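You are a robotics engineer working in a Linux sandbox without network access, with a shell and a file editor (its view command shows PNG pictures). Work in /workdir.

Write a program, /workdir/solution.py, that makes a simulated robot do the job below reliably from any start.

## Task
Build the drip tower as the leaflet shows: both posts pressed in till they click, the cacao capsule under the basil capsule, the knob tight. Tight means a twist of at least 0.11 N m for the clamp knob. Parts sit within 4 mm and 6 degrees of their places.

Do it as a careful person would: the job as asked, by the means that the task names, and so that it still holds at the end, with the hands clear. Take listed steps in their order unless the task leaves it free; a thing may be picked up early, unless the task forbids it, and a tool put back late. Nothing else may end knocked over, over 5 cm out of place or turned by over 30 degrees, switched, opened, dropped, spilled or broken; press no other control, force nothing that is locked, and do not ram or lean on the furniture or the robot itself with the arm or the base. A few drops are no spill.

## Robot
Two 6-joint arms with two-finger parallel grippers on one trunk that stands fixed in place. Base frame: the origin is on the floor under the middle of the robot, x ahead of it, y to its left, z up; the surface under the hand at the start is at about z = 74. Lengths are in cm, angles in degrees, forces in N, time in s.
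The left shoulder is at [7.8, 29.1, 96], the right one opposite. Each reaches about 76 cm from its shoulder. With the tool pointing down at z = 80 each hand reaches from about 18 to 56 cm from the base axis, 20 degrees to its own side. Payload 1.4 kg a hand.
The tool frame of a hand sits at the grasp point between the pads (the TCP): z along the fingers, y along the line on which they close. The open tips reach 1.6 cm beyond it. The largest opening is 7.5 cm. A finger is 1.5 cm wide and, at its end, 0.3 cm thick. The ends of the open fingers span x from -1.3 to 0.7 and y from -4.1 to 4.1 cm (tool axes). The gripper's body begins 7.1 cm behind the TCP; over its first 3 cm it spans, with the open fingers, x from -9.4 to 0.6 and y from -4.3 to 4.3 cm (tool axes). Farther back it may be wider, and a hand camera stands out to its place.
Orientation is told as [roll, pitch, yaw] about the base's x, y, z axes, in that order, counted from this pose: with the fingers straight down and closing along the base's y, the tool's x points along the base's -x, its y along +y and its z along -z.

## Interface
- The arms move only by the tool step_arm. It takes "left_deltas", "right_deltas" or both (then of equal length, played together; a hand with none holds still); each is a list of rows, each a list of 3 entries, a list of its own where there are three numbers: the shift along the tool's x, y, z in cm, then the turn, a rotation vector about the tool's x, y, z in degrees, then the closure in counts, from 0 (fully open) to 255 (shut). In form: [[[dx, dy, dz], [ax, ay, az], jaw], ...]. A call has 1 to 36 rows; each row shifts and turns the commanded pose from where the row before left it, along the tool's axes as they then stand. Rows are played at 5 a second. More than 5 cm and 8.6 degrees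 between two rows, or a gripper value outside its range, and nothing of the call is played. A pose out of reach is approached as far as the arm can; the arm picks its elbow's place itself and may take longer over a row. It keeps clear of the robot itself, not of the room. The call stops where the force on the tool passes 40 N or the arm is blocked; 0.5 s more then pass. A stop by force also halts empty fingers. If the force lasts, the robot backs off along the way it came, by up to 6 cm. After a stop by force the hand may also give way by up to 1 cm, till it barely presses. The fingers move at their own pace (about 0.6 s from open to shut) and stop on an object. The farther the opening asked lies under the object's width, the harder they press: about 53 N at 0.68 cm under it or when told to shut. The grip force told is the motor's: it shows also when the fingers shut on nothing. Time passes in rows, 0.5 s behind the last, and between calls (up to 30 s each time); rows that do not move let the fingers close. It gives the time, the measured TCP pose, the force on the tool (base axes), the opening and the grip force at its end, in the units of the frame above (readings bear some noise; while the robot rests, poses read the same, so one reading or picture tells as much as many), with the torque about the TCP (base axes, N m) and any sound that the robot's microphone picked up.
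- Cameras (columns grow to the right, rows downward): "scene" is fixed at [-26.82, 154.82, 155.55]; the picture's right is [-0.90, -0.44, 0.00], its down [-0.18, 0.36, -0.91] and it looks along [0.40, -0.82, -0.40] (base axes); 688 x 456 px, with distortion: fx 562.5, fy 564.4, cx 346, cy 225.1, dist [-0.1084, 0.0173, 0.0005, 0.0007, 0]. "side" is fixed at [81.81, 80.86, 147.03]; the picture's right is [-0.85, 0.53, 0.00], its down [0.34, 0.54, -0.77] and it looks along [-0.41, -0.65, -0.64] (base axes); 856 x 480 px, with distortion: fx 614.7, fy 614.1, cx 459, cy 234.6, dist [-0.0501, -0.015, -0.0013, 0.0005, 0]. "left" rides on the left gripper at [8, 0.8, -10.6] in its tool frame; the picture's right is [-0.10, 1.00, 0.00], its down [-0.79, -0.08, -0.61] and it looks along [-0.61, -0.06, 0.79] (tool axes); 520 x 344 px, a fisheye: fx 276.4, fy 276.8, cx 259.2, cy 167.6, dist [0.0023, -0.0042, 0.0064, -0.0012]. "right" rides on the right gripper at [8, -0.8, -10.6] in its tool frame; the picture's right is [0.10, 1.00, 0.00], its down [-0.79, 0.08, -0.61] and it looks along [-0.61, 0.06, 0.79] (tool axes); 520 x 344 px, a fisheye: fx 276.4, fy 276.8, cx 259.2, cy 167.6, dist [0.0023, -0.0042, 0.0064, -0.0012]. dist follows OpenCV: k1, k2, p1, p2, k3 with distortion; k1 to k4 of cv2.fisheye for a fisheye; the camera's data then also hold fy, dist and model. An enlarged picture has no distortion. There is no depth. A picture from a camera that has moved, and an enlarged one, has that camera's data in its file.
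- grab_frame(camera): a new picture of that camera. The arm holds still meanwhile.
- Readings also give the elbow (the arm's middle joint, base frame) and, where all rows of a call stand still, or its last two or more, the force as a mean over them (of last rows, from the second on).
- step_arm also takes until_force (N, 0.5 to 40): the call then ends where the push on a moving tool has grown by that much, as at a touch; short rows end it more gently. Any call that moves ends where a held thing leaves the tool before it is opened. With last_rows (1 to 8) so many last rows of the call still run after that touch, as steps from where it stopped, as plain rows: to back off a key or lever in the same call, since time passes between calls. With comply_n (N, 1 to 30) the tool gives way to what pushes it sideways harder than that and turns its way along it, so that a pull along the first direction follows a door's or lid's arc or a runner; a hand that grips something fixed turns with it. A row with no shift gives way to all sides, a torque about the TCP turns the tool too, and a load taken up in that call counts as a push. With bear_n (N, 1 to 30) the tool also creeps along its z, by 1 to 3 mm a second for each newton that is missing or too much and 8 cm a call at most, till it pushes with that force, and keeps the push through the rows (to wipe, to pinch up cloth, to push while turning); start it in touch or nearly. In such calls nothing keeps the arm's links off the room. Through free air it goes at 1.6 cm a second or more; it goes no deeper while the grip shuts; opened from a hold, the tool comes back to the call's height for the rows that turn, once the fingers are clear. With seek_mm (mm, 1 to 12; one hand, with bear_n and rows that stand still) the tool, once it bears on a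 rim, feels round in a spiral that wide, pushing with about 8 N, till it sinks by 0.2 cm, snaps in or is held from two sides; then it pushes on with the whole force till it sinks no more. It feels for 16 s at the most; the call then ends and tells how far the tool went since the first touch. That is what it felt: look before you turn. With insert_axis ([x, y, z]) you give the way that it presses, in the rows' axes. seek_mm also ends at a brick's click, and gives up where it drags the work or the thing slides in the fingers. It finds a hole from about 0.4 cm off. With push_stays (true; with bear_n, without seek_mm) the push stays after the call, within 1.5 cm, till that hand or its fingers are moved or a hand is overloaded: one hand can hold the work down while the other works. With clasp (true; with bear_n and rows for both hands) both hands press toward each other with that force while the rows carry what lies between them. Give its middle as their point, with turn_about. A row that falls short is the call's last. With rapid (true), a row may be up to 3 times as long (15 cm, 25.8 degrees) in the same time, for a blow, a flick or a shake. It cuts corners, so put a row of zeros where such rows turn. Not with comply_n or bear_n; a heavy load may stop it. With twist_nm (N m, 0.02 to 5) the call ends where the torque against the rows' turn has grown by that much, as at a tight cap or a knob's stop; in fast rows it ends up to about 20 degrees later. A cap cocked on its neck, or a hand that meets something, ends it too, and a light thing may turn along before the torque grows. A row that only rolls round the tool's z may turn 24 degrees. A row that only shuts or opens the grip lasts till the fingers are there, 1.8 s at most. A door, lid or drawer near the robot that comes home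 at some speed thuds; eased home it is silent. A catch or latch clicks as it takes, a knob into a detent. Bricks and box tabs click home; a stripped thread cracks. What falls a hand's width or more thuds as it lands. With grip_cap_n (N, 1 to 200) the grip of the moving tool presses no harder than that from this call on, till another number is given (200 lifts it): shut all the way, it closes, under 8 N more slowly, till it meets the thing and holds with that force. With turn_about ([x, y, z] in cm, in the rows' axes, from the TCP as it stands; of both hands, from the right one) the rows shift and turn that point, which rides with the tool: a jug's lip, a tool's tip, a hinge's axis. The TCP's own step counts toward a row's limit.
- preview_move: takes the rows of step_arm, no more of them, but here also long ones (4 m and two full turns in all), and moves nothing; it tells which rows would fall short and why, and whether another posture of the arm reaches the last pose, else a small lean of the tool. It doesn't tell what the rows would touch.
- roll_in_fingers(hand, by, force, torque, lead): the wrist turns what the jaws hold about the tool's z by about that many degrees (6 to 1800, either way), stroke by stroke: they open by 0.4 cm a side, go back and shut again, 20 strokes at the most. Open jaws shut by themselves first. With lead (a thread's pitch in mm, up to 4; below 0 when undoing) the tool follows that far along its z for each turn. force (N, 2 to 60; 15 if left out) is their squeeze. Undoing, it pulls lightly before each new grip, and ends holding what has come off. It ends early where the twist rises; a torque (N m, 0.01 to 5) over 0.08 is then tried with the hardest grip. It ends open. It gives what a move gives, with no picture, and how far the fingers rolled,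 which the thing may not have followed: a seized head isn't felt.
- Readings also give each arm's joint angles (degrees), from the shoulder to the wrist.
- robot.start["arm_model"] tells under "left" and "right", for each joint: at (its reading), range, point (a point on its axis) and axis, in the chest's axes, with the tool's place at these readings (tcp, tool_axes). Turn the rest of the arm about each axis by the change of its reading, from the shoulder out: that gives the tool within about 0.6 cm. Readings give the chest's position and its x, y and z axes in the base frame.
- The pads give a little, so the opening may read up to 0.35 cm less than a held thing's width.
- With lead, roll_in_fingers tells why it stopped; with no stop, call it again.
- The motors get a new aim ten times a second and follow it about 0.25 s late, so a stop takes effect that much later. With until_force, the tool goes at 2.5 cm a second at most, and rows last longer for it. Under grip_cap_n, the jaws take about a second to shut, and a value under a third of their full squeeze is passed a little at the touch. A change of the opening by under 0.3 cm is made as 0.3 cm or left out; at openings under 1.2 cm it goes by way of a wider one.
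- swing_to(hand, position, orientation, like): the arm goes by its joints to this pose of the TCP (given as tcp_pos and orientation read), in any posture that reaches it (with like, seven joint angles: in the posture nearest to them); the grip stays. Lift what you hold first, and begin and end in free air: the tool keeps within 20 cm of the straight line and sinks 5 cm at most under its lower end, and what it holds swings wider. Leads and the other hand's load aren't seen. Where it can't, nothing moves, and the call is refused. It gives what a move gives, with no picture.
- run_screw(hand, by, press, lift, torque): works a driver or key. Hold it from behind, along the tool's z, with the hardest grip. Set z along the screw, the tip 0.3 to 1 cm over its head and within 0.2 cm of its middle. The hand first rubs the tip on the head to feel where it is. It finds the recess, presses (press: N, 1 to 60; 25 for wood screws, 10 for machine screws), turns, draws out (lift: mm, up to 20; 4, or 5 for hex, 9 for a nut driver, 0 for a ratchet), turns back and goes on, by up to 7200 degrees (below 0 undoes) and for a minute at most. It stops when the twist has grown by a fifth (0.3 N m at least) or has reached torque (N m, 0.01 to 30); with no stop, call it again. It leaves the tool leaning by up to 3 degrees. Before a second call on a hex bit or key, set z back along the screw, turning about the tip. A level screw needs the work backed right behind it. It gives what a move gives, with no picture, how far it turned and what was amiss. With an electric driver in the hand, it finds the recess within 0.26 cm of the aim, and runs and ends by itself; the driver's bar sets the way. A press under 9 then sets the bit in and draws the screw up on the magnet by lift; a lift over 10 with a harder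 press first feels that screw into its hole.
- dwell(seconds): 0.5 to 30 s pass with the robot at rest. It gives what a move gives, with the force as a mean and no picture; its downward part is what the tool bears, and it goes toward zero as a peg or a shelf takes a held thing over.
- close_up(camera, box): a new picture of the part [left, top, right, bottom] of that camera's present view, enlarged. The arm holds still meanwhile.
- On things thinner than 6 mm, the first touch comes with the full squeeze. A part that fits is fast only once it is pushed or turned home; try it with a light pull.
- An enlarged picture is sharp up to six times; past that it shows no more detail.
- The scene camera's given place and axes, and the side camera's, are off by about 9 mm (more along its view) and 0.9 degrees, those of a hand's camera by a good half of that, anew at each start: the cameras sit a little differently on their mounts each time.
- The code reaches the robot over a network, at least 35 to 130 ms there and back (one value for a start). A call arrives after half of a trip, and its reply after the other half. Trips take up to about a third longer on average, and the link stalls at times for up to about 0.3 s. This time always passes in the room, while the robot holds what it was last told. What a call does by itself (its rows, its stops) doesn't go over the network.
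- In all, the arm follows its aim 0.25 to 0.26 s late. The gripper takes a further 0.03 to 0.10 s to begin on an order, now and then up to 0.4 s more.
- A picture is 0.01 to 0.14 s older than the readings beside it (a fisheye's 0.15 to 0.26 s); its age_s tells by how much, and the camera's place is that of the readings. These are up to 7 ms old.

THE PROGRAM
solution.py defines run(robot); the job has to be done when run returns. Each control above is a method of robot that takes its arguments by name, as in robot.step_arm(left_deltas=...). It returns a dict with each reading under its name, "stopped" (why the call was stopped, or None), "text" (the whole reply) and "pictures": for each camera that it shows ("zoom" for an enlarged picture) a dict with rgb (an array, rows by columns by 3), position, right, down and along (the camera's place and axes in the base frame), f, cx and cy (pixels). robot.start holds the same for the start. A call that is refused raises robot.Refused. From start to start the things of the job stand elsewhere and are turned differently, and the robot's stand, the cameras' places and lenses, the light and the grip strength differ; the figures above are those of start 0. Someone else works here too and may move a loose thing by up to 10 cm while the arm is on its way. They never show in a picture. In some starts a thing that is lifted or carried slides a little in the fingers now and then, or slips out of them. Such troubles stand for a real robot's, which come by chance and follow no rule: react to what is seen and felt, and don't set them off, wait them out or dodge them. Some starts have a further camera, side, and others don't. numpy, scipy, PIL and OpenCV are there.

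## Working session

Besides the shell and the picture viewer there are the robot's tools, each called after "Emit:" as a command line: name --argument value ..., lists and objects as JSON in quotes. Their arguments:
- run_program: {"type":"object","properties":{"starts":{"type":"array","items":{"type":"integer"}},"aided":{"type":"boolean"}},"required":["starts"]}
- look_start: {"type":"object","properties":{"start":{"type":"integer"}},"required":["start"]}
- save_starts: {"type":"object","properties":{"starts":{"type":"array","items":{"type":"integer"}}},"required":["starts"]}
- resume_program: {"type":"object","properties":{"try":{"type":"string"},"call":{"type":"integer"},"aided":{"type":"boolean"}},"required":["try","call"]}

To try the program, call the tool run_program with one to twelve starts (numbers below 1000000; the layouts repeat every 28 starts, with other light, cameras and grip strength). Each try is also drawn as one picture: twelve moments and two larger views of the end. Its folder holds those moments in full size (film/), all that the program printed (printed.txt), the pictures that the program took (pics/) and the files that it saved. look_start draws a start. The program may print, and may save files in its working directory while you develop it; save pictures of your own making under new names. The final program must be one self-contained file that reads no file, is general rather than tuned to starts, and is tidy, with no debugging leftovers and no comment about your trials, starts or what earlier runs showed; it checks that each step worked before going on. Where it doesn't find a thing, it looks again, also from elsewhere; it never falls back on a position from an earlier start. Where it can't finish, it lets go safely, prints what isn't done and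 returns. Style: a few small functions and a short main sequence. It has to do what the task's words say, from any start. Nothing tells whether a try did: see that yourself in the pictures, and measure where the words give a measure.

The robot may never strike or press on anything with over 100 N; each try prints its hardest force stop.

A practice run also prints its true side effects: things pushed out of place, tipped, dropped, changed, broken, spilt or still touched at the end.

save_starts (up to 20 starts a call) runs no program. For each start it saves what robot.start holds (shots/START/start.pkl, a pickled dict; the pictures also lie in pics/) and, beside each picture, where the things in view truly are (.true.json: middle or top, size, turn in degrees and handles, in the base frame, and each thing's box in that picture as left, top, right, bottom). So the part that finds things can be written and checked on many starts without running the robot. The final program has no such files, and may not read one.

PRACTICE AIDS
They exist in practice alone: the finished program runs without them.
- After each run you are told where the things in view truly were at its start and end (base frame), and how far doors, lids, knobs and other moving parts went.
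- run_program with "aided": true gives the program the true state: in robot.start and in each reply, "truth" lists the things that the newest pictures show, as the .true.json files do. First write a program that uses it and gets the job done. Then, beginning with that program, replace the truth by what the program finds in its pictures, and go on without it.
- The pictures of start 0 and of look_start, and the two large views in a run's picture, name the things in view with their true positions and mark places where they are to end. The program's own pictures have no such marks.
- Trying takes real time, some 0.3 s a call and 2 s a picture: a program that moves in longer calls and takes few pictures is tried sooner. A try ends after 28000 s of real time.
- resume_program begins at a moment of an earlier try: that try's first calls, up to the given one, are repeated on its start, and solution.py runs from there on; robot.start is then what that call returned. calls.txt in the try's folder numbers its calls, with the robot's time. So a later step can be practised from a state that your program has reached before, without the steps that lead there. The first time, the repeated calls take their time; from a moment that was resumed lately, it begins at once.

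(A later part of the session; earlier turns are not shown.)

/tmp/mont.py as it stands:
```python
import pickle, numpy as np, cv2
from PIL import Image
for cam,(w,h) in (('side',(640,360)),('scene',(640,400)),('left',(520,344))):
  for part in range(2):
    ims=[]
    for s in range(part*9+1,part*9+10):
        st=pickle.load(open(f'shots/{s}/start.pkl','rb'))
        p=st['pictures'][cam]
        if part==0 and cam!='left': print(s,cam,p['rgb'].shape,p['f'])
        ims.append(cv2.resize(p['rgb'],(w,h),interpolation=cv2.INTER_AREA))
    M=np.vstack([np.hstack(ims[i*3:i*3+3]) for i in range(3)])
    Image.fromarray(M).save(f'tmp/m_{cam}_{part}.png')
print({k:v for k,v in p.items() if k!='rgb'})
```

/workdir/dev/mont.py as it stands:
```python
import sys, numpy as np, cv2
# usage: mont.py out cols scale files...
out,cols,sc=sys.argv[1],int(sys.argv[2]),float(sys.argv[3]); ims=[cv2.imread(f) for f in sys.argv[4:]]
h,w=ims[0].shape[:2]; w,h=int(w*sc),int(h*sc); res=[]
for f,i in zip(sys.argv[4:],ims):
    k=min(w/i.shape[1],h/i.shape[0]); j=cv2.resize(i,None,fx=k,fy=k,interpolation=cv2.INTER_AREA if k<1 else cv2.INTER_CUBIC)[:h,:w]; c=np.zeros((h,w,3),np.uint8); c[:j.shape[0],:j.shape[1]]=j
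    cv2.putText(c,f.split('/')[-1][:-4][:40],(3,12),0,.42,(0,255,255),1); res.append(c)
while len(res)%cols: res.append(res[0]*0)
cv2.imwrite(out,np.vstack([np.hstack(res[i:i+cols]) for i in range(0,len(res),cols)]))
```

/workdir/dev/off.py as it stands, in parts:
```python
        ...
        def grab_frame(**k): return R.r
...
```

```bash
cd /workdir; grep -n "clicked" src/*.py; cat src/g_arm.py src/k_handle.py; ls runs/034_start158/pics | grep png | sort -n | tr '\n' ' '; ls runs/034_start156/pics | grep png | sort -n | tr '\n' ' '
```

```text
src/f_scene.py:50:        self.built, self.tried, self.clicked, self.lost, self.strokes = [], [], False, None, 0
src/f_scene.py:57:        self.at_rest, self.clicked = at_rest, self.clicked or bool(re.search('heard:.*(snap|click)', reply['text']))
src/k_handle.py:57:    thing.origin, arm.scene.clicked = thing.pose, False
src/m_build.py:151:        if not scene.clicked:
src/m_build.py:157:    if not scene.clicked:
src/z_main.py:37:    elif step.name in UNFASTENED and not scene.clicked:


# ---------------------------------------------------------------- moving an arm

TRAVEL = np.array([.8, .8, .6, .45, .35, .22])        # cm of the hand's travel per degree of each joint
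STIFFNESS = np.array([157, 157, 157, 23, 17.5, 17.5])  # N cm per degree
SLACK = np.array([.5, .9, .9, 1, 1, 1])               # degrees that surely overcome a joint's friction
ROW_UNITS = np.repeat([1, 1 / DEG], 3)
FULL_OPENING = 7.5


class Stopped(Trouble):
    """The robot has ended a move early."""


def extent(moves):
    """The size of twists in cm, with two degrees counting as one cm."""
    return np.maximum(norm(moves[..., :3], axis=-1), norm(moves[..., 3:], axis=-1) / DEG / 2)


def eased(length):
    """Fractions of a move that starts and ends gently and has steps of at most 1 / length."""
    u = np.linspace(0, 1, 1 + int(np.ceil(1.3 * length + 1e-6)))[1:]
    return u - .3 * np.sin(2 * np.pi * u) / (2 * np.pi)


class Arm(ArmModel):
    def __init__(self, robot, scene, name):
        super().__init__(scene.belief, 1 if name == 'left' else -1)
        self.robot, self.scene, self.name, self.opening = robot, scene, name, FULL_OPENING
        self.random = np.random.default_rng(0)
        scene.arms.append(self)
        self.read(robot.start)
        self.lens = as_picture(robot.start['pictures'][name])
        self.start_afresh()

    def start_afresh(self):
        """At the start and after a stop, the commanded pose is the measured one."""
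        self.command, self.sent, self.bias = self.q, links(self.side, self.q)[6], np.zeros(6)

    @property
    def other(self):
        return next(arm for arm in self.scene.arms if arm is not self)

    @property
    def held(self):
        return next((thing for thing in self.scene.known() if thing.holder is self), None)

    @property
    def home(self):
        return shift(30, 47 * self.side, 102) @ pointing(30 * self.side, 20)

    def read(self, reply):
        R = Rotation.from_euler('xyz', reply[self.name + '_orientation'], degrees=True).as_matrix()
        self.read_pose(pose(R, reply[self.name + '_tcp_pos']) @ pointing(0, 0))
        self.width, self.squeeze = reply[self.name + '_gripper_width'], reply[self.name + '_finger_force']

    def read_pose(self, T):
        q = solve_joints(self.side, inv(shoulder(self.side)) @ T)
        if np.isfinite(q).all():
            self.set_joints(q)

    def row_to(self, q):
        """The robot rounds rows to hundredths; each row makes up for what those before it have lost."""
        row = (between(self.sent, links(self.side, q)[6]) * ROW_UNITS).round(2)
        self.command, self.sent = q, self.sent @ twist(row / ROW_UNITS)
        return [row[:3].tolist(), row[3:].tolist(), round(255 * (1 - self.opening / FULL_OPENING))]

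    def play(self, path, **options):
        """Sends the joint readings of path as rows."""
        for first in range(0, len(path), 36):
            before = self.command, self.sent
            try:
                reply = self.robot.step_arm(**{self.name + '_deltas': [*map(self.row_to, path[first:first + 36])]}, **options)
            except self.robot.Refused as refusal:
                self.command, self.sent = before
                raise Trouble(str(refusal)) from refusal
            self.scene.note(reply, at_rest=False)
            if reply['stopped']:
                self.start_afresh()
                raise Stopped(reply['stopped'])

    def by_joints(self, a, b, step):
        """A path from posture a to posture b on which the tool makes about step cm a row."""
        tools = links(self.side, np.linspace(a, b, 9))[:, 6]
        return a + np.outer(eased(8 * extent(between(tools[:-1], tools[1:])).max() / step), b - a)

    def slide(self, T, step=1.0, load=0):
        """Moves the tool straight to T, about step cm a row; load is added to the joints' aim."""
        start = self.tool_at(self.command)
        move = between(start, self.tool_at(self.reach(T) + self.bias + load))
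        self.play(self.reach(np.array([start @ twist(u * move) for u in eased(extent(move) / step)])))

    def reach(self, T):
        q = self.joints_for(T)
        if np.min(joint_room(q)) < 0:
            raise Trouble(f'the {self.name} arm cannot reach that far')
        return q

    def aim(self, T, step=1.0):
        """Slides to T through free air, and learns how far friction and weight hold the joints back on such a way."""
        self.slide(T, step)
        self.bias = self.bias + self.reach(T) - self.q

    def drop_to(self, T, tip):
        """Comes down to T from a little higher till the tip is in place. Each time, the joints run and lag alike."""
        goal = self.reach(T)
        away = self.reach(shift(z=1.2) @ T) - goal
        for gain in (1, .7, .5, .5):
            far = goal + self.bias + np.where(away < -.05, -1, 1) * np.maximum(np.abs(away), SLACK)
            self.play(np.vstack([self.by_joints(self.command, far, 1), far, self.by_joints(far, goal + self.bias, .4)]))
            self.bias = self.bias + gain * (goal - self.q)
            if norm((apply(self.pose, tip) - apply(T, tip)) * [1, 1, .3]) < .07:
                return

    def wiggle(self, centre, radius, yaw):
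        """Circles and twists round the present aim, so that a part that has caught at centre slips in."""
        u = np.linspace(0, 1, 25)[1:]
        swell = np.sin(np.pi * u).clip(0) ** .5
        x, y = radius * swell * [np.cos(5 * np.pi * u), np.sin(5 * np.pi * u)]
        moves = shift(*centre) @ shift(x, y) @ turn(Z, yaw * swell * np.sin(8 * np.pi * u)) @ shift(*-centre)
        self.play(self.command + self.reach(moves @ self.pose) - self.reach(self.pose))

    def load(self, point, force, torque=(0, 0, 0), q=None):
        """How far the joints give, in degrees, when the hand exerts a force (N) at the point and a torque (N cm)."""
        points, axes = joint_lines(self.side, self.frames(self.q if q is None else q))
        return (np.cross(axes, point - points) @ force + axes @ torque) / STIFFNESS

    def push(self, T, load, step=1.0):
        """Moves toward T with a load. A heavy one is eased at the end, or the robot would take the arm for blocked."""
        goal = self.reach(T) + self.bias
        aim = np.clip(goal + load, LOWER + 1, UPPER - 1)
        lag = extent(between(self.tool_at(self.q), self.tool_at(aim)))
        ease = [aim] * 3 + [*self.by_joints(aim, self.q + (aim - self.q) * 3.5 / lag, step)] if lag > 4 else []
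        self.play(np.vstack([self.by_joints(self.command, aim, step), *ease]))

    def relax(self):
        """Takes back all push."""
        self.bias = np.zeros(6)
        with suppress(Stopped):
            self.slide(self.pose)

    def set_opening(self, opening, **options):
        self.opening = opening
        self.play(np.array([self.command] * 2), **options)

    def grip(self, force):
        """Shuts the fingers gently, then presses with this force."""
        for cap in sorted({min(force, 20), force}):
            self.set_opening(0, grip_cap_n=cap)

    def balls(self, q, width):
        frames = self.frames(q)
        return np.concatenate([carry(frames[..., 6, :, :], gripper_balls(width)),
                               carry(frames[..., 2, :, :], FOREARM_BALLS), carry(frames[..., 3, :, :], MOTOR_BALL)], -2)

    def room(self, q, obstacles):
        """The clearance of the arm and its load at the postures q."""
        widths = {round(self.width, 1)} | (set() if self.held else {self.opening})
        balls = [self.balls(q, width) for width in widths]
        if self.held:
            balls.append(carry(self.tool_at(q) @ self.held.T, as_balls(self.held.shape.skin)))
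        return clearance(np.concatenate(balls, -2), obstacles)

    def route(self, goal, margin):
        """Corners of a way to the posture goal that keeps a margin, except close to its ends."""
        obstacles, ends = self.scene.obstacles(self), np.array([self.q, goal])
        moves = [(shift(z=up), back) for up in (3, 8, 15, 24) for back in (0, 5, 13)]
        tools = [lift @ shift(*-back * outward) @ T for T in self.tool_at(ends) for lift, back in moves
                 for outward in [np.r_[(T - self.root.T)[:2, 3] / norm((T - self.root.T)[:2, 3]), 0]]]
        near = self.joints_for(np.array(tools + [self.home]))
        near = near[joint_room(near) > 2]
        mixed = self.random.dirichlet(np.full(len(near), .05), 40) @ near + self.random.normal(0, 9, (40, 6))
        vias = np.vstack([near, mixed[joint_room(mixed) > 2]])
        nodes = np.vstack([ends, vias[self.room(vias, obstacles) > margin]])
        costs = norm((nodes[:, None] - nodes) * TRAVEL, axis=2) + 3
        tight, checked = self.room(ends, obstacles), set()
        while True:
            total, previous = dijkstra(costs, indices=1, return_predecessors=True)
            if not np.isfinite(total[0]):
                return None
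            way = [0]
            while way[-1] != 1:
                way.append(previous[way[-1]])
            for a, b in set(zip(way, way[1:])) - checked:
                q = np.linspace(nodes[a], nodes[b], int(costs[a, b] / 1.2))
                need = np.min(tight - .15 + .08 * margin * norm((q[:, None] - ends) * TRAVEL, axis=2), 1)
                if (self.room(q, obstacles) < np.minimum(need, margin)).any():
                    costs[a, b] = costs[b, a] = np.inf
                    break
                checked.add((a, b))
            else:
                return nodes[way[1:]]

    def travel(self, T):
        """Moves the tool to T round all that is known."""
        goal = self.reach(T)
        for margin in (3, 2, 1.2):
            way = self.route(goal, margin)
            if way is not None:
                self.bias = np.zeros(6)
                return self.play(np.vstack([self.by_joints(a, b, 3.5) for a, b in zip([self.command, *way], way)]))
        raise Trouble(f'there is no free way for the {self.name} arm')

    def park(self):
        if extent(between(self.pose, self.home)) > 3:
            self.travel(self.home)

    def rest(self, seconds):
        self.scene.note(self.robot.dwell(seconds=seconds), at_rest=True)

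    def snap(self, box=None):
        """A view from the hand's camera, of all it sees or enlarged from a box."""
        if not self.scene.at_rest:
            self.rest(.5)
        reply = (self.robot.grab_frame(camera=self.name) if box is None else
                 self.robot.close_up(camera=self.name, box=[int(b) for b in box]))
        data = next(iter(reply['pictures'].values()))
        axes = Rotation.from_matrix(np.c_[data['right'], data['down'], data['along']]).as_matrix()
        self.read_pose(pose(axes, data['position']) @ inv(camera_mount(self.side)))
        return View(self, as_picture(data), self.scene.arms)


# ---------------------------------------------------------------- taking and leaving a part

SLIP = spread(.15, .15, 2, 2)


def sight(arm, thing, sigma):
    """A close look at a thing that may have moved by about sigma, and a wider one if it is not there nor hidden."""
    for wider in (False, True):
        thing.shake(sigma * (1 + 3 * wider))
        fit = look(arm, thing.middle, thing.shape.bounds[1] + 1.5 + 2 * wider, [thing], wider)[thing]
        if is_seen(thing, fit) or fit.count < 10:
            return
    raise Lost(thing)


def is_wedged(arm, glass):
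    """Whether a glass fits a picture best with its foot well under the table's top."""
    scene, eye, picture = arm.scene, arm.camera[:3, 3], zoom(arm, glass.middle, 6).picture
    line, fits = glass.pose[:3, 3] + 5 * glass.pose[:3, Z] - eye, [scene.fit(arm, picture, glass)]
    for depth in (2, 3.3):
        with scene.belief.trial():
            glass.put(shift(*eye + line * (TABLE + 5 - depth - eye[Z]) / line[Z] - 5 * UP), spread(.6, .3, 1, 0))
            fits.append(scene.fit(arm, picture, glass, thorough=True))
    return (arm.camera @ max(fits, key=lambda fit: fit.score * (fit.count > 30)).T)[Z, 3] < TABLE - 1


def reach_for(thing, grasp):
    """Brings the open fingers round the thing."""
    arm = grasp.arm
    arm.scene.tried.append(thing.pose @ grasp.T)
    arm.other.park()
    arm.opening = opening_for(grasp.width)
    arm.travel(thing.pose @ grasp.T @ shift(z=-STAND_OFF))
    sight(arm, thing, spread(.15, .02, .3, 2) if lean(thing.pose) < 4 else SLIP)
    if thing.name in BEAKERS and is_wedged(arm, thing):
        arm.scene.forget(thing)
        raise Trouble(f'the {thing.name} is wedged, and must not be forced')
    arm.aim(thing.pose @ grasp.T @ shift(z=-2.5), 1.5)
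    sight(arm, thing, spread(.03, .01, .1, .3))
    arm.aim(thing.pose @ grasp.T @ shift(z=-.9), .6)
    arm.slide(thing.pose @ grasp.T, .4)


def close_on(thing, grasp, force):
    grasp.arm.grip(force)
    if not -.5 < grasp.arm.width - grasp.width < .35:
        raise Lost(thing)


def take(thing, grasp):
    """Picks the thing up and lifts it free."""
    arm = grasp.arm
    reach_for(thing, grasp)
    close_on(thing, grasp, GRIPS[thing.name][0])
    thing.origin, arm.scene.clicked = thing.pose, False
    thing.put(thing.pose, spread(.1, .05, 1, 1.5), like=thing, holder=arm)
    lift_free(arm)
    sight(arm, thing, SLIP / 2)


def lift_free(arm):
    arm.slide(shift(z=rise_from(arm.scene, arm.held, arm.held.pose)) @ arm.pose, .7)


def let_go(arm, width):
    """Opens the hand and draws it back."""
    arm.relax()
    if thing := arm.held:
        thing.put(thing.pose, spread(.06, .06, .7, .7), like=thing)
    arm.set_opening(opening_for(width))
    ways = arm.pose @ shift(z=-np.arange(0, STAND_OFF + 1))
    arm.slide(ways[np.minimum.accumulate(joint_room(arm.joints_for(ways)) > 1).sum() - 1])


def lower(arm, P, up, most, least=3):
    """Lowers the held thing along up till it bears on P with the least force. Returns how far above P it stays.

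    Where it sticks on the way, it is wiggled, and pressed with the most force at most.
    """
    thing, force, step = arm.held, 0, .4

    def height():
        return (thing.pose - P)[:3, 3] @ up
    while force <= most and height() > -.6 and (height() > .25 or force < least):
        before = height()
        arm.slide(shift(*(before - step) * up) @ P @ inv(thing.T), .3, arm.load(P[:3, 3], -force * up))
        if force > 2 and before - height() < step / 2:
            arm.wiggle(thing.pose[:3, 3], .3 + force / 30, 3 * (thing.shape.symmetry < 24))
        stuck = before - height() < step / 2
        force, step = (force + 1.5, .3) if stuck else (max(force - 1.5, 0), np.clip(height(), .3, min(step + .1, 1)))
    return height()


def put_down(arm, P):
    """Sets the held thing down at P, on the table or in a rack. A beaker is not pressed on its nozzle."""
    scene, thing = arm.scene, arm.held
    rise, nested = rise_from(scene, thing, P), scene.nests(thing, P)
    P = P @ best_turn(arm, thing, P, rise + 1)
    arm.travel(shift(z=rise + 1) @ P @ inv(thing.T))
    for _ in range(3):
        with suppress(Lost):
            sight(arm, thing, SLIP)
        if nested:
            look(arm, thing.pose[:3, 3], 8, [thing])
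            P[:3, 3] = scene.nests(thing)[0][:3, 3]
        arm.aim(shift(z=rise - 1.2) @ P @ inv(thing.T), .6)
        if lower(arm, P, UP, *((6, 3) if nested else (3, 3 * (thing.name not in BEAKERS)))) < .8:
            let_go(arm, arm.width)
            return sight(arm, thing, SLIP)
        arm.slide(shift(z=rise) @ P @ inv(thing.T), .6)
    raise Trouble(f'the {thing.name} does not come to rest')


def put_back(arm):
    """Sets the held thing down where it came from, or else on a free place."""
    scene, thing = arm.scene, arm.held
    arm.relax()
    with suppress(Trouble):
        lift_free(arm)
    arm.other.park()
    for P in scene.nests(thing) + [thing.origin] + rest_places(scene, thing, []):
        if plan_transfer(scene, thing, [Grasp(0, arm, inv(thing.T), arm.width)], P):
            return put_down(arm, P)
    raise Trouble(f'there is no place for the {thing.name}')


def clear_hands(scene):
    """After a move that has failed, gets both hands empty and clear."""
    for arm in scene.arms:
        arm.rest(1)
        if arm.held and arm.width < .25:
            scene.forget(arm.held)
        if arm.held:
            put_back(arm)
        elif not arm.opening or arm.room(arm.q, scene.furniture()) < 1:
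            let_go(arm, arm.width)


def burden(scene, thing):
    """A loose thing that leans over this one, if there is any."""
    lifted = carry(shift(z=np.arange(1, 5)) @ thing.pose, as_balls(thing.shape.skin))
    return next((other for other in scene.loose([thing]) if lean(other.pose) > 10 and other.middle[Z] > thing.middle[Z] + 1
                 and clearance(lifted, [(other.shape, other.pose)], False).min() < .5), None)


def set_aside(scene, thing, keep_out=()):
    """Moves a loose thing to a free and handy place, or else a neighbour that is in the way."""
    if other := burden(scene, thing):
        return set_aside(scene, other, keep_out)
    grips = GRIPS[thing.name][1] + ROUGH_GRIPS.get(thing.name, [])
    ways = ways_to_take(scene, thing, grips, scene.furniture([thing]))
    for P in rest_places(scene, thing, list(keep_out))[:200] if ways else ():
        if grasp := plan_transfer(scene, thing, ways, P):
            take(thing, grasp)
            return put_down(grasp.arm, P)
    for other in sorted(scene.loose([thing]), key=lambda other: norm(other.middle - thing.middle))[:3]:
        if len(ways_to_take(scene, thing, grips, scene.furniture([thing, other]))) > len(ways):
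            return set_aside(scene, other, [*keep_out, (Shape().solid(ring(9, -5), ring(9, 5)), shift(*thing.middle))])
    if np.ptp(apply(thing.pose, thing.shape.skin)[:, Z]) > 3.5:
        raise Trouble(f'the {thing.name} cannot be taken from where it is')
    pull_nearer(scene, thing, grips)
000_left.png 000_right.png 000_scene.png 000_side.png 006_left.png 007_zoom.png 008_zoom.png 012_left.png 013_zoom.png 014_zoom.png 017_left.png 018_zoom.png 019_zoom.png 023_left.png 024_zoom.png 025_zoom.png 028_left.png 029_zoom.png 030_zoom.png 034_left.png 035_zoom.png 036_zoom.png 039_left.png 040_zoom.png 041_zoom.png 045_left.png 046_zoom.png 047_zoom.png 050_left.png 051_zoom.png 052_zoom.png 057_right.png 058_zoom.png 059_zoom.png 063_right.png 064_zoom.png 065_zoom.png 068_right.png 069_zoom.png 070_zoom.png 074_right.png 075_zoom.png 076_zoom.png 079_right.png 080_zoom.png 081_zoom.png 085_right.png 086_zoom.png 087_zoom.png 090_right.png 091_zoom.png 092_zoom.png 096_right.png 097_zoom.png 098_zoom.png 101_right.png 102_zoom.png 103_zoom.png 109_zoom.png 112_zoom.png 119_zoom.png 123_zoom.png 134_zoom.png 139_zoom.png 184_zoom.png 188_zoom.png 192_zoom.png 199_zoom.png 205_zoom.png 206_zoom.png 210_zoom.png 211_zoom.png 214_zoom.png 215_zoom.png 226_zoom.png 227_zoom.png 231_zoom.png 235_zoom.png 241_zoom.png 247_zoom.png 248_zoom.png 251_zoom.png 252_zoom.png 257_zoom.png 258_zoom.png 261_zoom.png 262_zoom.png 273_zoom.png 274_zoom.png 278_zoom.png 281_zoom.png 289_zoom.png 294_zoom.png 295_zoom.png 301_zoom.png 302_zoom.png 305_zoom.png 306_zoom.png 318_zoom.png 319_zoom.png 324_zoom.png 327_zoom.png 343_zoom.png 346_zoom.png 349_zoom.png 357_zoom.png 362_zoom.png 363_zoom.png 370_zoom.png 371_zoom.png 374_zoom.png 375_zoom.png 388_zoom.png 389_zoom.png 394_zoom.png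 397_zoom.png 404_zoom.png 409_zoom.png 410_zoom.png 417_zoom.png 418_zoom.png 424_zoom.png 425_zoom.png 439_zoom.png 440_zoom.png 445_zoom.png 448_zoom.png 464_zoom.png 468_zoom.png 469_zoom.png 474_left.png 475_zoom.png 476_zoom.png 479_left.png 480_zoom.png 481_zoom.png 484_left.png 485_zoom.png 486_zoom.png 490_zoom.png 491_zoom.png 494_zoom.png 501_zoom.png 504_zoom.png 511_zoom.png 514_zoom.png 515_zoom.png 518_zoom.png 526_zoom.png 531_zoom.png 532_zoom.png 536_zoom.png 537_zoom.png 540_zoom.png 541_zoom.png 548_zoom.png 549_zoom.png 553_zoom.png 554_zoom.png 566_zoom.png 567_zoom.png 571_zoom.png 574_zoom.png 582_zoom.png 587_zoom.png 588_zoom.png 593_zoom.png 594_zoom.png 597_zoom.png 598_zoom.png 626_zoom.png 627_zoom.png 631_zoom.png 635_zoom.png 641_zoom.png 646_zoom.png 647_zoom.png 650_zoom.png 651_zoom.png 654_zoom.png 655_zoom.png 658_zoom.png 659_zoom.png 664_zoom.png 665_zoom.png 677_zoom.png 678_zoom.png 682_zoom.png 685_zoom.png 691_zoom.png 696_zoom.png 697_zoom.png 701_zoom.png 702_zoom.png 705_zoom.png 706_zoom.png 709_zoom.png 710_zoom.png 722_zoom.png 723_zoom.png 727_zoom.png 730_zoom.png 736_zoom.png 741_zoom.png 742_zoom.png 746_zoom.png 747_zoom.png 750_zoom.png 751_zoom.png 754_zoom.png 755_zoom.png 768_zoom.png 769_zoom.png 773_zoom.png 776_zoom.png 783_zoom.png 788_zoom.png 789_zoom.png 794_zoom.png 795_zoom.png 799_zoom.png 800_zoom.png 811_zoom.png 812_zoom.png 816_zoom.png 819_zoom.png 826_zoom.png 831_zoom.png 832_zoom.png 836_zoom.png 837_zoom.png 847_zoom.png 848_zoom.png 852_zoom.png 855_zoom.png 988_zoom.png 992_zoom.png 993_zoom.png 996_zoom.png 1003_zoom.png 1008_zoom.png 1009_zoom.png 1012_zoom.png 1013_zoom.png 1016_zoom.png 1017_zoom.png 1029_zoom.png 1030_zoom.png 1034_zoom.png 1037_zoom.png 1044_zoom.png 1049_zoom.png 1050_zoom.png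 1054_zoom.png 1055_zoom.png 1058_zoom.png 1059_zoom.png 1069_zoom.png 1070_zoom.png 1074_zoom.png 1077_zoom.png 1083_zoom.png 1088_zoom.png 1089_zoom.png 1092_zoom.png 1093_zoom.png 1096_zoom.png 1097_zoom.png 1114_zoom.png 1115_zoom.png 000_left.png 000_right.png 000_scene.png 000_side.png 006_left.png 007_zoom.png 008_zoom.png 012_left.png 013_zoom.png 014_zoom.png 017_left.png 018_zoom.png 019_zoom.png 023_left.png 024_zoom.png 025_zoom.png 028_left.png 029_zoom.png 030_zoom.png 034_left.png 035_zoom.png 036_zoom.png 040_left.png 041_zoom.png 042_zoom.png 045_left.png 046_zoom.png 047_zoom.png 051_left.png 052_zoom.png 053_zoom.png 058_right.png 059_zoom.png 060_zoom.png 064_right.png 065_zoom.png 066_zoom.png 069_right.png 070_zoom.png 071_zoom.png 075_right.png 076_zoom.png 077_zoom.png 080_right.png 081_zoom.png 082_zoom.png 086_right.png 087_zoom.png 088_zoom.png 091_right.png 092_zoom.png 093_zoom.png 097_right.png 098_zoom.png 099_zoom.png 102_right.png 103_zoom.png 104_zoom.png 110_zoom.png 113_zoom.png 121_zoom.png 125_zoom.png 136_zoom.png 140_zoom.png 143_zoom.png 151_zoom.png 155_zoom.png 166_zoom.png 171_zoom.png 215_zoom.png 220_zoom.png 245_zoom.png 249_zoom.png 252_zoom.png 259_zoom.png 265_zoom.png 266_zoom.png 271_zoom.png 272_zoom.png 275_zoom.png 276_zoom.png 285_zoom.png 286_zoom.png 291_zoom.png 294_zoom.png 300_zoom.png 306_zoom.png 307_zoom.png 311_zoom.png 312_zoom.png 315_zoom.png 316_zoom.png 319_zoom.png 320_zoom.png 331_zoom.png 332_zoom.png 336_zoom.png 339_zoom.png 346_zoom.png 352_zoom.png 353_zoom.png 356_zoom.png 357_zoom.png 368_zoom.png 369_zoom.png 374_zoom.png 377_zoom.png 393_zoom.png 396_zoom.png 399_zoom.png 406_zoom.png 411_zoom.png 412_zoom.png 418_zoom.png 419_zoom.png 424_zoom.png 425_zoom.png 437_zoom.png 438_zoom.png 443_zoom.png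 446_zoom.png 453_zoom.png 458_zoom.png 459_zoom.png 463_zoom.png 464_zoom.png 484_zoom.png 485_zoom.png 489_zoom.png 492_zoom.png 508_zoom.png 512_zoom.png 513_zoom.png 516_zoom.png 524_zoom.png 529_zoom.png 530_zoom.png 534_zoom.png 535_zoom.png 540_zoom.png 541_zoom.png 555_zoom.png 556_zoom.png 560_zoom.png 563_zoom.png 570_zoom.png 576_zoom.png 577_zoom.png 580_zoom.png 581_zoom.png 587_zoom.png 588_zoom.png 604_zoom.png 605_zoom.png 610_zoom.png 613_zoom.png 619_zoom.png 624_zoom.png 625_zoom.png 629_zoom.png 630_zoom.png 640_zoom.png 641_zoom.png 646_zoom.png 649_zoom.png 655_zoom.png 660_zoom.png 661_zoom.png 667_zoom.png 668_zoom.png 671_zoom.png 672_zoom.png 687_zoom.png 688_zoom.png 692_zoom.png 695_zoom.png 701_zoom.png 706_zoom.png 707_zoom.png 710_zoom.png 711_zoom.png 714_zoom.png 715_zoom.png 720_zoom.png 721_zoom.png 725_zoom.png 726_zoom.png 740_zoom.png 741_zoom.png 745_zoom.png 748_zoom.png 755_zoom.png 760_zoom.png 761_zoom.png 766_zoom.png 767_zoom.png 770_zoom.png 771_zoom.png 782_zoom.png 783_zoom.png 787_zoom.png 790_zoom.png 797_zoom.png 802_zoom.png 803_zoom.png 809_zoom.png 810_zoom.png 813_zoom.png 814_zoom.png 823_zoom.png 824_zoom.png 828_zoom.png 831_zoom.png 958_zoom.png 961_zoom.png 962_zoom.png 965_zoom.png 972_zoom.png 977_zoom.png 978_zoom.png 984_zoom.png 985_zoom.png 988_zoom.png 989_zoom.png 1001_zoom.png 1002_zoom.png 1006_zoom.png 1009_zoom.png 1016_zoom.png 1021_zoom.png 1022_zoom.png 1028_zoom.png 1029_zoom.png 1032_zoom.png 1033_zoom.png 1043_zoom.png 1044_zoom.png 1048_zoom.png 1051_zoom.png 1057_zoom.png 1062_zoom.png 1063_zoom.png 1068_zoom.png 1069_zoom.png 1085_zoom.png 1086_zoom.png 
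```

```bash
cd /workdir; P=runs/034_start156/pics; python dev/mont.py tmp/m1.png 3 0.8 $P/{640,641,687,688,720,740}_zoom.png; P=runs/034_start158/pics; python dev/mont.py tmp/m2.png 4 0.7 $P/{439,440,448,464,468,469,474}*.png $P/{475,479,484,490,494}*.png; sed -n '415,480p' runs/034_start158/calls.txt | tr '\n' ';'
```

```text
415 650.7 s step_arm;416 652.3 s step_arm;417 653.9 s step_arm;418 656.4 s step_arm;419 657.5 s dwell;420 657.5 s close_up;421 663.5 s step_arm;422 669.3 s step_arm;423 670.4 s dwell;424 670.4 s close_up;425 670.5 s close_up;426 672.8 s dwell;427 674.4 s dwell;428 675.8 s step_arm;429 676.9 s dwell;430 676.9 s grab_frame;431 677.0 s close_up;432 677.0 s close_up;433 679.3 s step_arm;434 680.4 s dwell;435 680.4 s grab_frame;436 680.5 s close_up;437 680.5 s close_up;438 684.0 s step_arm;439 685.0 s dwell;440 685.1 s grab_frame;441 685.1 s close_up;442 685.2 s close_up;443 696.4 s step_arm;444 697.5 s dwell;445 697.5 s close_up;446 697.6 s close_up;447 699.8 s step_arm;448 700.8 s dwell;449 700.9 s close_up;450 702.5 s step_arm;451 703.9 s step_arm;452 706.1 s step_arm;453 707.1 s step_arm;454 708.5 s step_arm;455 709.5 s dwell;456 709.6 s close_up;457 714.7 s step_arm;458 715.7 s dwell;459 715.8 s close_up;460 717.4 s step_arm;461 718.6 s step_arm;462 719.4 s step_arm;463 720.5 s step_arm;464 723.1 s step_arm;465 724.1 s dwell;466 724.2 s close_up;467 728.2 s step_arm;468 729.3 s dwell;469 729.3 s close_up;470 729.4 s close_up;471 731.5 s step_arm;472 732.5 s dwell;473 732.6 s close_up;474 734.2 s step_arm;475 735.4 s step_arm;476 737.5 s step_arm;477 738.5 s step_arm;478 739.9 s step_arm;479 740.9 s dwell;480 741.0 s close_up;
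```

View /workdir/tmp/m1.png

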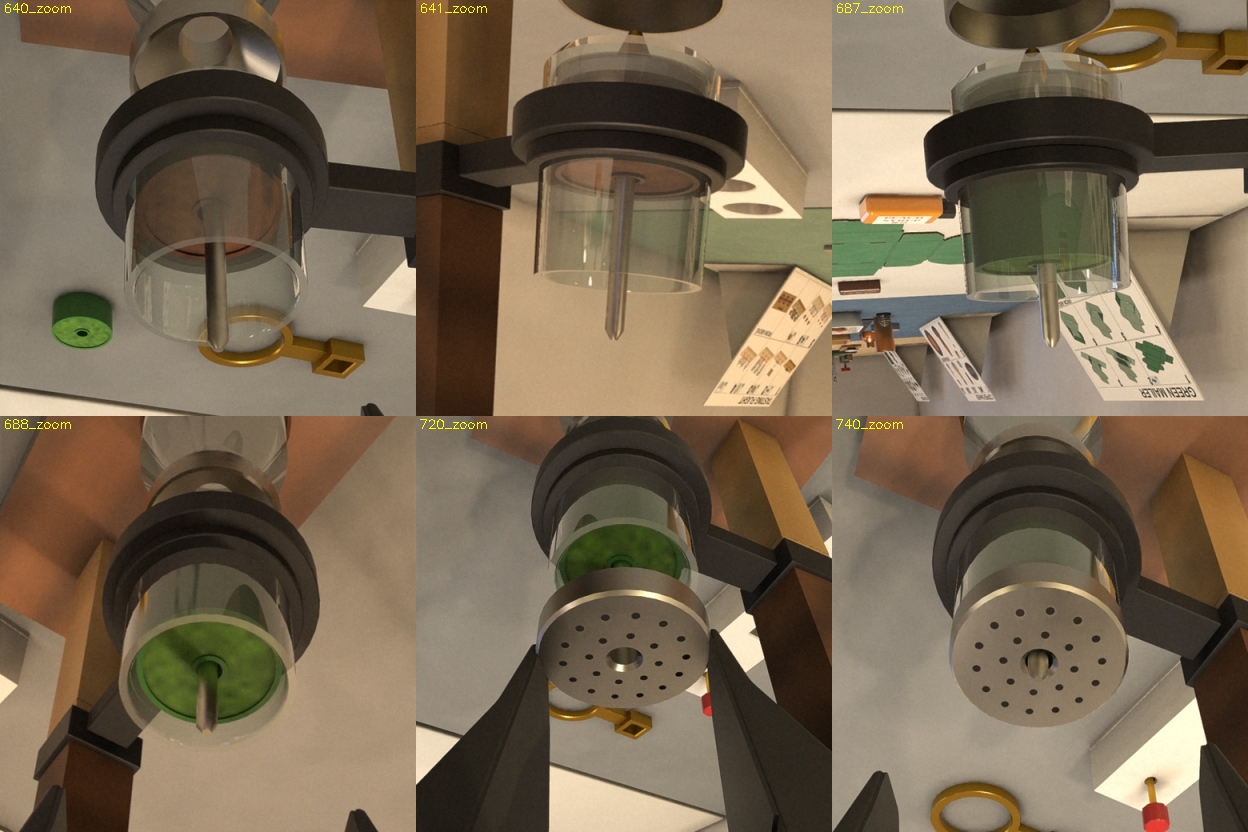

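View /workdir/tmp/m2.png

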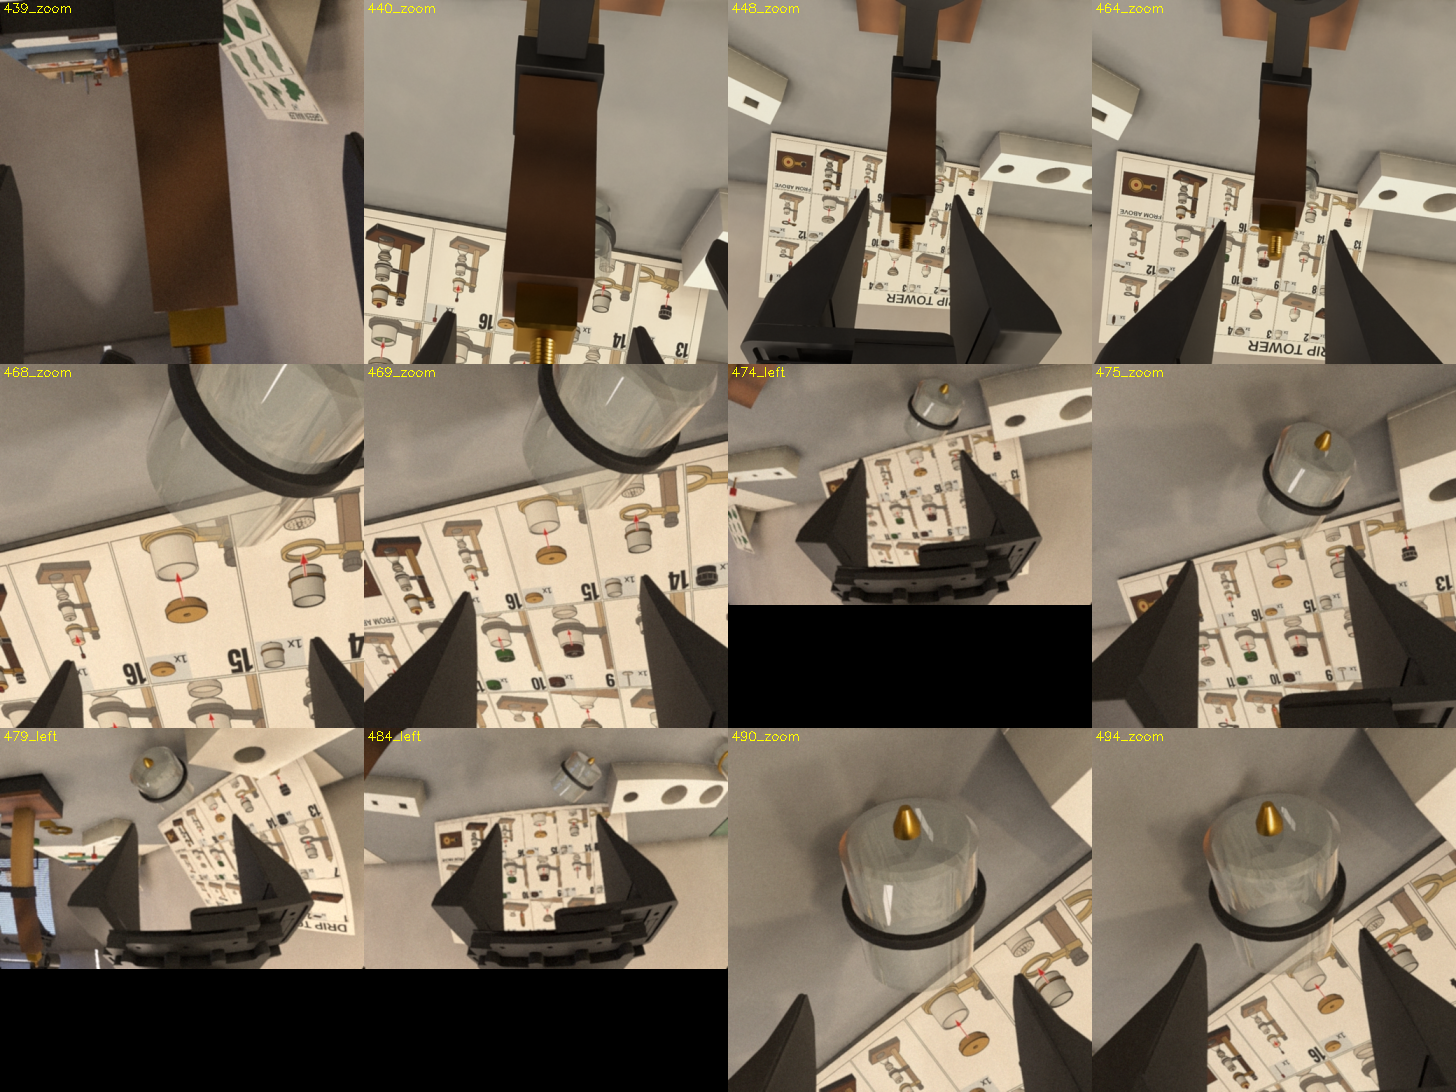

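```bash
cd /workdir; python - <<'EOF'
import glob,os
calls=[l.split() for l in open('runs/034_start158/calls.txt')]
pc=[int(c[0]) for c in calls if c[3] in('close_up','grab_frame')]
pics=sorted(int(os.path.basename(f).split('_')[0]) for f in glob.glob('runs/034_start158/pics/*.png') if not os.path.basename(f).startswith('000'))
print(len(pc),len(pics),len(calls))
print([(p,c) for p,c in zip(pics,pc) if p>430])
EOF
cat > solution.py <<'EOF'
def run(robot):
    r = robot.grab_frame(camera='scene')
    for t in r.get('truth', []):
        if any(w in t['name'] for w in ('post', 'arm', 'knob', 'base')):
            print({k: v for k, v in t.items() if k not in ('box', 'handles', 'size')})
EOF
```

```text
266 266 1057
[(439, 397), (440, 398), (445, 402), (448, 405), (464, 420), (468, 424), (469, 425), (474, 430), (475, 431), (476, 432), (479, 435), (480, 436), (481, 437), (484, 440), (485, 441), (486, 442), (490, 445), (491, 446), (494, 449), (501, 456), (504, 459), (511, 466), (514, 469), (515, 470), (518, 473), (526, 480), (531, 485), (532, 486), (536, 490), (537, 491), (540, 494), (541, 495), (548, 501), (549, 502), (553, 506), (554, 507), (566, 519), (567, 520), (571, 524), (574, 527), (582, 534), (587, 539), (588, 540), (593, 545), (594, 546), (597, 549), (598, 550), (626, 577), (627, 578), (631, 582), (635, 585), (641, 591), (646, 596), (647, 597), (650, 600), (651, 601), (654, 604), (655, 605), (658, 608), (659, 609), (664, 614), (665, 615), (677, 626), (678, 627), (682, 631), (685, 634), (691, 640), (696, 645), (697, 646), (701, 650), (702, 651), (705, 654), (706, 655), (709, 658), (710, 659), (722, 670), (723, 671), (727, 675), (730, 678), (736, 684), (741, 689), (742, 690), (746, 694), (747, 695), (750, 698), (751, 699), (754, 702), (755, 703), (768, 715), (769, 716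), (773, 720), (776, 723), (783, 730), (788, 735), (789, 736), (794, 741), (795, 742), (799, 745), (800, 746), (811, 757), (812, 758), (816, 762), (819, 765), (826, 772), (831, 777), (832, 778), (836, 782), (837, 783), (847, 792), (848, 793), (852, 797), (855, 800), (988, 928), (992, 932), (993, 933), (996, 936), (1003, 943), (1008, 948), (1009, 949), (1012, 952), (1013, 953), (1016, 956), (1017, 957), (1029, 969), (1030, 970), (1034, 974), (1037, 977), (1044, 983), (1049, 988), (1050, 989), (1054, 993), (1055, 994), (1058, 997), (1059, 998), (1069, 1008), (1070, 1009), (1074, 1013), (1077, 1016), (1083, 1022), (1088, 1027), (1089, 1028), (1092, 1031), (1093, 1032), (1096, 1035), (1097, 1036), (1114, 1052), (1115, 1053)]
```

Emit:
resume_program --try "034_start158" --call 423 --aided true

```text
start 158: the program ran to its end; ended at 670 s after 1 calls; force stops 0; side effects: none; picture: runs/035_start158/film.png
truly, at the start (base frame, cm): tower base middle [53.1, 0.2, 75.5], turned -105.0 degrees; small flask middle [53.7, 23.6, 77.2], turned 6.0 degrees; drip funnel middle [67.1, 19.5, 79.1], turned -87.0 degrees; small ring arm middle [31.9, -28.6, 74.8], turned -69.0 degrees; large ring arm middle [45.3, -25.0, 74.8], turned -76.0 degrees; infusion glass middle [68.2, 5.8, 77.4], turned -73.0 degrees; stem filter middle [29.7, 9.4, 77.6], turned 139.0 degrees; cacao capsule middle [32.4, -2.5, 75.1], turned 154.0 degrees; basil capsule middle [33.3, -42.4, 75.1], turned -157.0 degrees; drip spreader middle [33.3, 38.6, 74.8], turned 93.0 degrees; rum reservoir middle [57.8, 38.9, 77.7], turned -118.0 degrees; reservoir lid middle [51.9, 43.2, 74.8], turned 13.0 degrees; valve needle middle [56.3, -31.7, 78.5], turned -117.0 degrees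; long post middle [62.1, -19.9, 84.0], turned -117.0 degrees; short post middle [59.2, -25.7, 83.0], turned -117.0 degrees; clamp knob middle [34.8, -14.2, 75.3], turned -100.0 degrees
truly, at the end (base frame, cm): tower base middle [39.4, -2.2, 75.5], turned -172.0 degrees; small flask middle [36.0, -2.7, 79.6], turned -45.0 degrees; drip funnel middle [36.1, -2.7, 83.5], turned -127.0 degrees; small ring arm middle [39.2, -2.2, 89.3], turned -172.0 degrees; large ring arm middle [45.3, -25.0, 74.8], turned -76.0 degrees; infusion glass middle [62.9, 10.6, 77.0], turned -116.0 degrees; stem filter middle [29.7, 9.4, 77.6], turned 139.0 degrees; cacao capsule middle [39.7, 13.1, 75.1], turned 168.0 degrees; basil capsule middle [33.3, -42.4, 75.1], turned -157.0 degrees; drip spreader middle [33.3, 38.6, 74.8], turned 93.0 degrees; rum reservoir middle [57.8, 38.9, 77.7], turned -118.0 degrees; reservoir lid middle [51.9, 43.2, 74.8], turned 13.0 degrees; valve needle middle [56.3, -31.7, 78.5], turned -117.0 degrees; long post middle [44.3, -1.5, 82.5], turned -82.0 degrees; short post middle [44.3, -1.5, 94.7], turned -82.0 degrees; clamp knob middle [34.8, -14.2, 75.3], turned -100.0 degrees
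{'name': 'tower base', 'centre': [39.4, -2.2, 75.5], 'yaw': -172.0, 'tilt': 0, 'foot_top_z': [74.0, 77.0]}
{'name': 'small ring arm', 'centre': [39.2, -2.2, 89.3], 'yaw': -172.0, 'tilt': 1, 'foot_top_z': [88.4, 90.1]}
{'name': 'large ring arm', 'centre': [45.3, -25.0, 74.8], 'yaw': -76.0, 'tilt': 0, 'foot_top_z': [74.0, 75.6]}
{'name': 'long post', 'centre': [44.3, -1.5, 82.5], 'yaw': -82.0, 'tilt': 0, 'foot_top_z': [74.9, 90.1]}
{'name': 'short post', 'centre': [44.3, -1.5, 94.7], 'yaw': -82.0, 'tilt': 0, 'foot_top_z': [88.1, 101.2]}
{'name': 'clamp knob', 'centre': [34.8, -14.2, 75.3], 'yaw': -100.0, 'tilt': 0, 'foot_top_z': [74.0, 76.6]}
```

Emit:
resume_program --try "034_start158" --call 800 --aided true

```text
start 158: the program ran to its end; ended at 1185 s after 1 calls; force stops 0; side effects: none; picture: runs/036_start158/film.png
truly, at the start (base frame, cm): tower base middle [53.1, 0.2, 75.5], turned -105.0 degrees; small flask middle [53.7, 23.6, 77.2], turned 6.0 degrees; drip funnel middle [67.1, 19.5, 79.1], turned -87.0 degrees; small ring arm middle [31.9, -28.6, 74.8], turned -69.0 degrees; large ring arm middle [45.3, -25.0, 74.8], turned -76.0 degrees; infusion glass middle [68.2, 5.8, 77.4], turned -73.0 degrees; stem filter middle [29.7, 9.4, 77.6], turned 139.0 degrees; cacao capsule middle [32.4, -2.5, 75.1], turned 154.0 degrees; basil capsule middle [33.3, -42.4, 75.1], turned -157.0 degrees; drip spreader middle [33.3, 38.6, 74.8], turned 93.0 degrees; rum reservoir middle [57.8, 38.9, 77.7], turned -118.0 degrees; reservoir lid middle [51.9, 43.2, 74.8], turned 13.0 degrees; valve needle middle [56.3, -31.7, 78.5], turned -117.0 degrees; long post middle [62.1, -19.9, 84.0], turned -117.0 degrees; short post middle [59.2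, -25.7, 83.0], turned -117.0 degrees; clamp knob middle [34.8, -14.2, 75.3], turned -100.0 degrees
truly, at the end (base frame, cm): tower base middle [39.4, -2.2, 75.5], turned -172.0 degrees; small flask middle [36.0, -2.7, 79.6], turned -45.0 degrees; drip funnel middle [36.1, -2.7, 83.5], turned -127.0 degrees; small ring arm middle [39.2, -2.3, 89.1], turned -172.0 degrees; large ring arm middle [38.8, -2.4, 99.2], turned -172.0 degrees; infusion glass middle [35.8, -2.7, 89.2], turned -95.0 degrees; stem filter middle [35.8, -2.8, 90.7], turned 113.0 degrees; cacao capsule middle [35.8, -2.8, 88.7], turned 146.0 degrees; basil capsule middle [35.7, -2.8, 90.8], turned -90.0 degrees; drip spreader middle [35.7, -2.7, 92.9], turned 25.0 degrees; rum reservoir middle [57.8, 38.9, 77.7], turned -118.0 degrees; reservoir lid middle [51.9, 43.2, 74.8], turned 13.0 degrees; valve needle middle [56.3, -31.7, 78.5], turned -117.0 degrees; long post middle [44.3, -1.5, 82.5], turned -82.0 degrees; short post middle [44.2, -1.6, 94.8], turned -82.0 degrees; clamp knob middle [44.0, -1.6, 102.3], turned -108.0 degrees
{'name': 'tower base', 'centre': [39.4, -2.2, 75.5], 'yaw': -172.0, 'tilt': 0, 'foot_top_z': [74.0, 77.0]}
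{'name': 'small ring arm', 'centre': [39.2, -2.3, 89.1], 'yaw': -172.0, 'tilt': 2, 'foot_top_z': [88.0, 90.2]}
{'name': 'large ring arm', 'centre': [38.8, -2.4, 99.2], 'yaw': -172.0, 'tilt': 3, 'foot_top_z': [98.0, 100.4]}
{'name': 'long post', 'centre': [44.3, -1.5, 82.5], 'yaw': -82.0, 'tilt': 0, 'foot_top_z': [74.9, 90.1]}
{'name': 'short post', 'centre': [44.2, -1.6, 94.8], 'yaw': -82.0, 'tilt': 1, 'foot_top_z': [88.2, 101.4]}
{'name': 'clamp knob', 'centre': [44.0, -1.6, 102.3], 'yaw': -108.0, 'tilt': 1, 'foot_top_z': [100.9, 103.6]}
```

Emit:
resume_program --try "034_start158" --call 931 --aided true

```text
start 158: the program ran to its end; ended at 1544 s after 1 calls; force stops 0; side effects: none; picture: runs/037_start158/film.png
truly, at the start (base frame, cm): tower base middle [53.1, 0.2, 75.5], turned -105.0 degrees; small flask middle [53.7, 23.6, 77.2], turned 6.0 degrees; drip funnel middle [67.1, 19.5, 79.1], turned -87.0 degrees; small ring arm middle [31.9, -28.6, 74.8], turned -69.0 degrees; large ring arm middle [45.3, -25.0, 74.8], turned -76.0 degrees; infusion glass middle [68.2, 5.8, 77.4], turned -73.0 degrees; stem filter middle [29.7, 9.4, 77.6], turned 139.0 degrees; cacao capsule middle [32.4, -2.5, 75.1], turned 154.0 degrees; basil capsule middle [33.3, -42.4, 75.1], turned -157.0 degrees; drip spreader middle [33.3, 38.6, 74.8], turned 93.0 degrees; rum reservoir middle [57.8, 38.9, 77.7], turned -118.0 degrees; reservoir lid middle [51.9, 43.2, 74.8], turned 13.0 degrees; valve needle middle [56.3, -31.7, 78.5], turned -117.0 degrees; long post middle [62.1, -19.9, 84.0], turned -117.0 degrees; short post middle [59.2, -25.7, 83.0], turned -117.0 degrees; clamp knob middle [34.8, -14.2, 75.3], turned -100.0 degrees
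truly, at the end (base frame, cm): tower base middle [39.4, -2.2, 75.5], turned -172.0 degrees; small flask middle [36.0, -2.7, 79.6], turned -45.0 degrees; drip funnel middle [36.0, -2.7, 83.5], turned -127.0 degrees; small ring arm middle [39.2, -2.3, 89.1], turned -172.0 degrees; large ring arm middle [38.8, -2.3, 99.3], turned -173.0 degrees; infusion glass middle [35.9, -2.7, 89.3], turned -95.0 degrees; stem filter middle [35.8, -2.8, 90.7], turned 113.0 degrees; cacao capsule middle [35.8, -2.7, 88.7], turned 146.0 degrees; basil capsule middle [35.7, -2.8, 90.8], turned -89.0 degrees; drip spreader middle [35.8, -2.7, 92.9], turned 25.0 degrees; rum reservoir middle [57.8, 38.9, 77.7], turned -118.0 degrees; reservoir lid middle [51.9, 43.2, 74.8], turned 13.0 degrees; valve needle middle [56.3, -31.7, 78.5], turned -117.0 degrees; long post middle [44.3, -1.5, 82.5], turned -82.0 degrees; short post middle [44.2, -1.6, 94.8], turned -82.0 degrees; clamp knob middle [44.0, -1.7, 101.5], turned -134.0 degrees
{'name': 'tower base', 'centre': [39.4, -2.2, 75.5], 'yaw': -172.0, 'tilt': 0, 'foot_top_z': [74.0, 77.0]}
{'name': 'small ring arm', 'centre': [39.2, -2.3, 89.1], 'yaw': -172.0, 'tilt': 2, 'foot_top_z': [88.1, 90.2]}
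{'name': 'large ring arm', 'centre': [38.8, -2.3, 99.3], 'yaw': -173.0, 'tilt': 1, 'foot_top_z': [98.3, 100.3]}
{'name': 'long post', 'centre': [44.3, -1.5, 82.5], 'yaw': -82.0, 'tilt': 0, 'foot_top_z': [74.9, 90.1]}
{'name': 'short post', 'centre': [44.2, -1.6, 94.8], 'yaw': -82.0, 'tilt': 1, 'foot_top_z': [88.2, 101.4]}
{'name': 'clamp knob', 'centre': [44.0, -1.7, 101.5], 'yaw': -134.0, 'tilt': 1, 'foot_top_z': [100.2, 102.9]}
```

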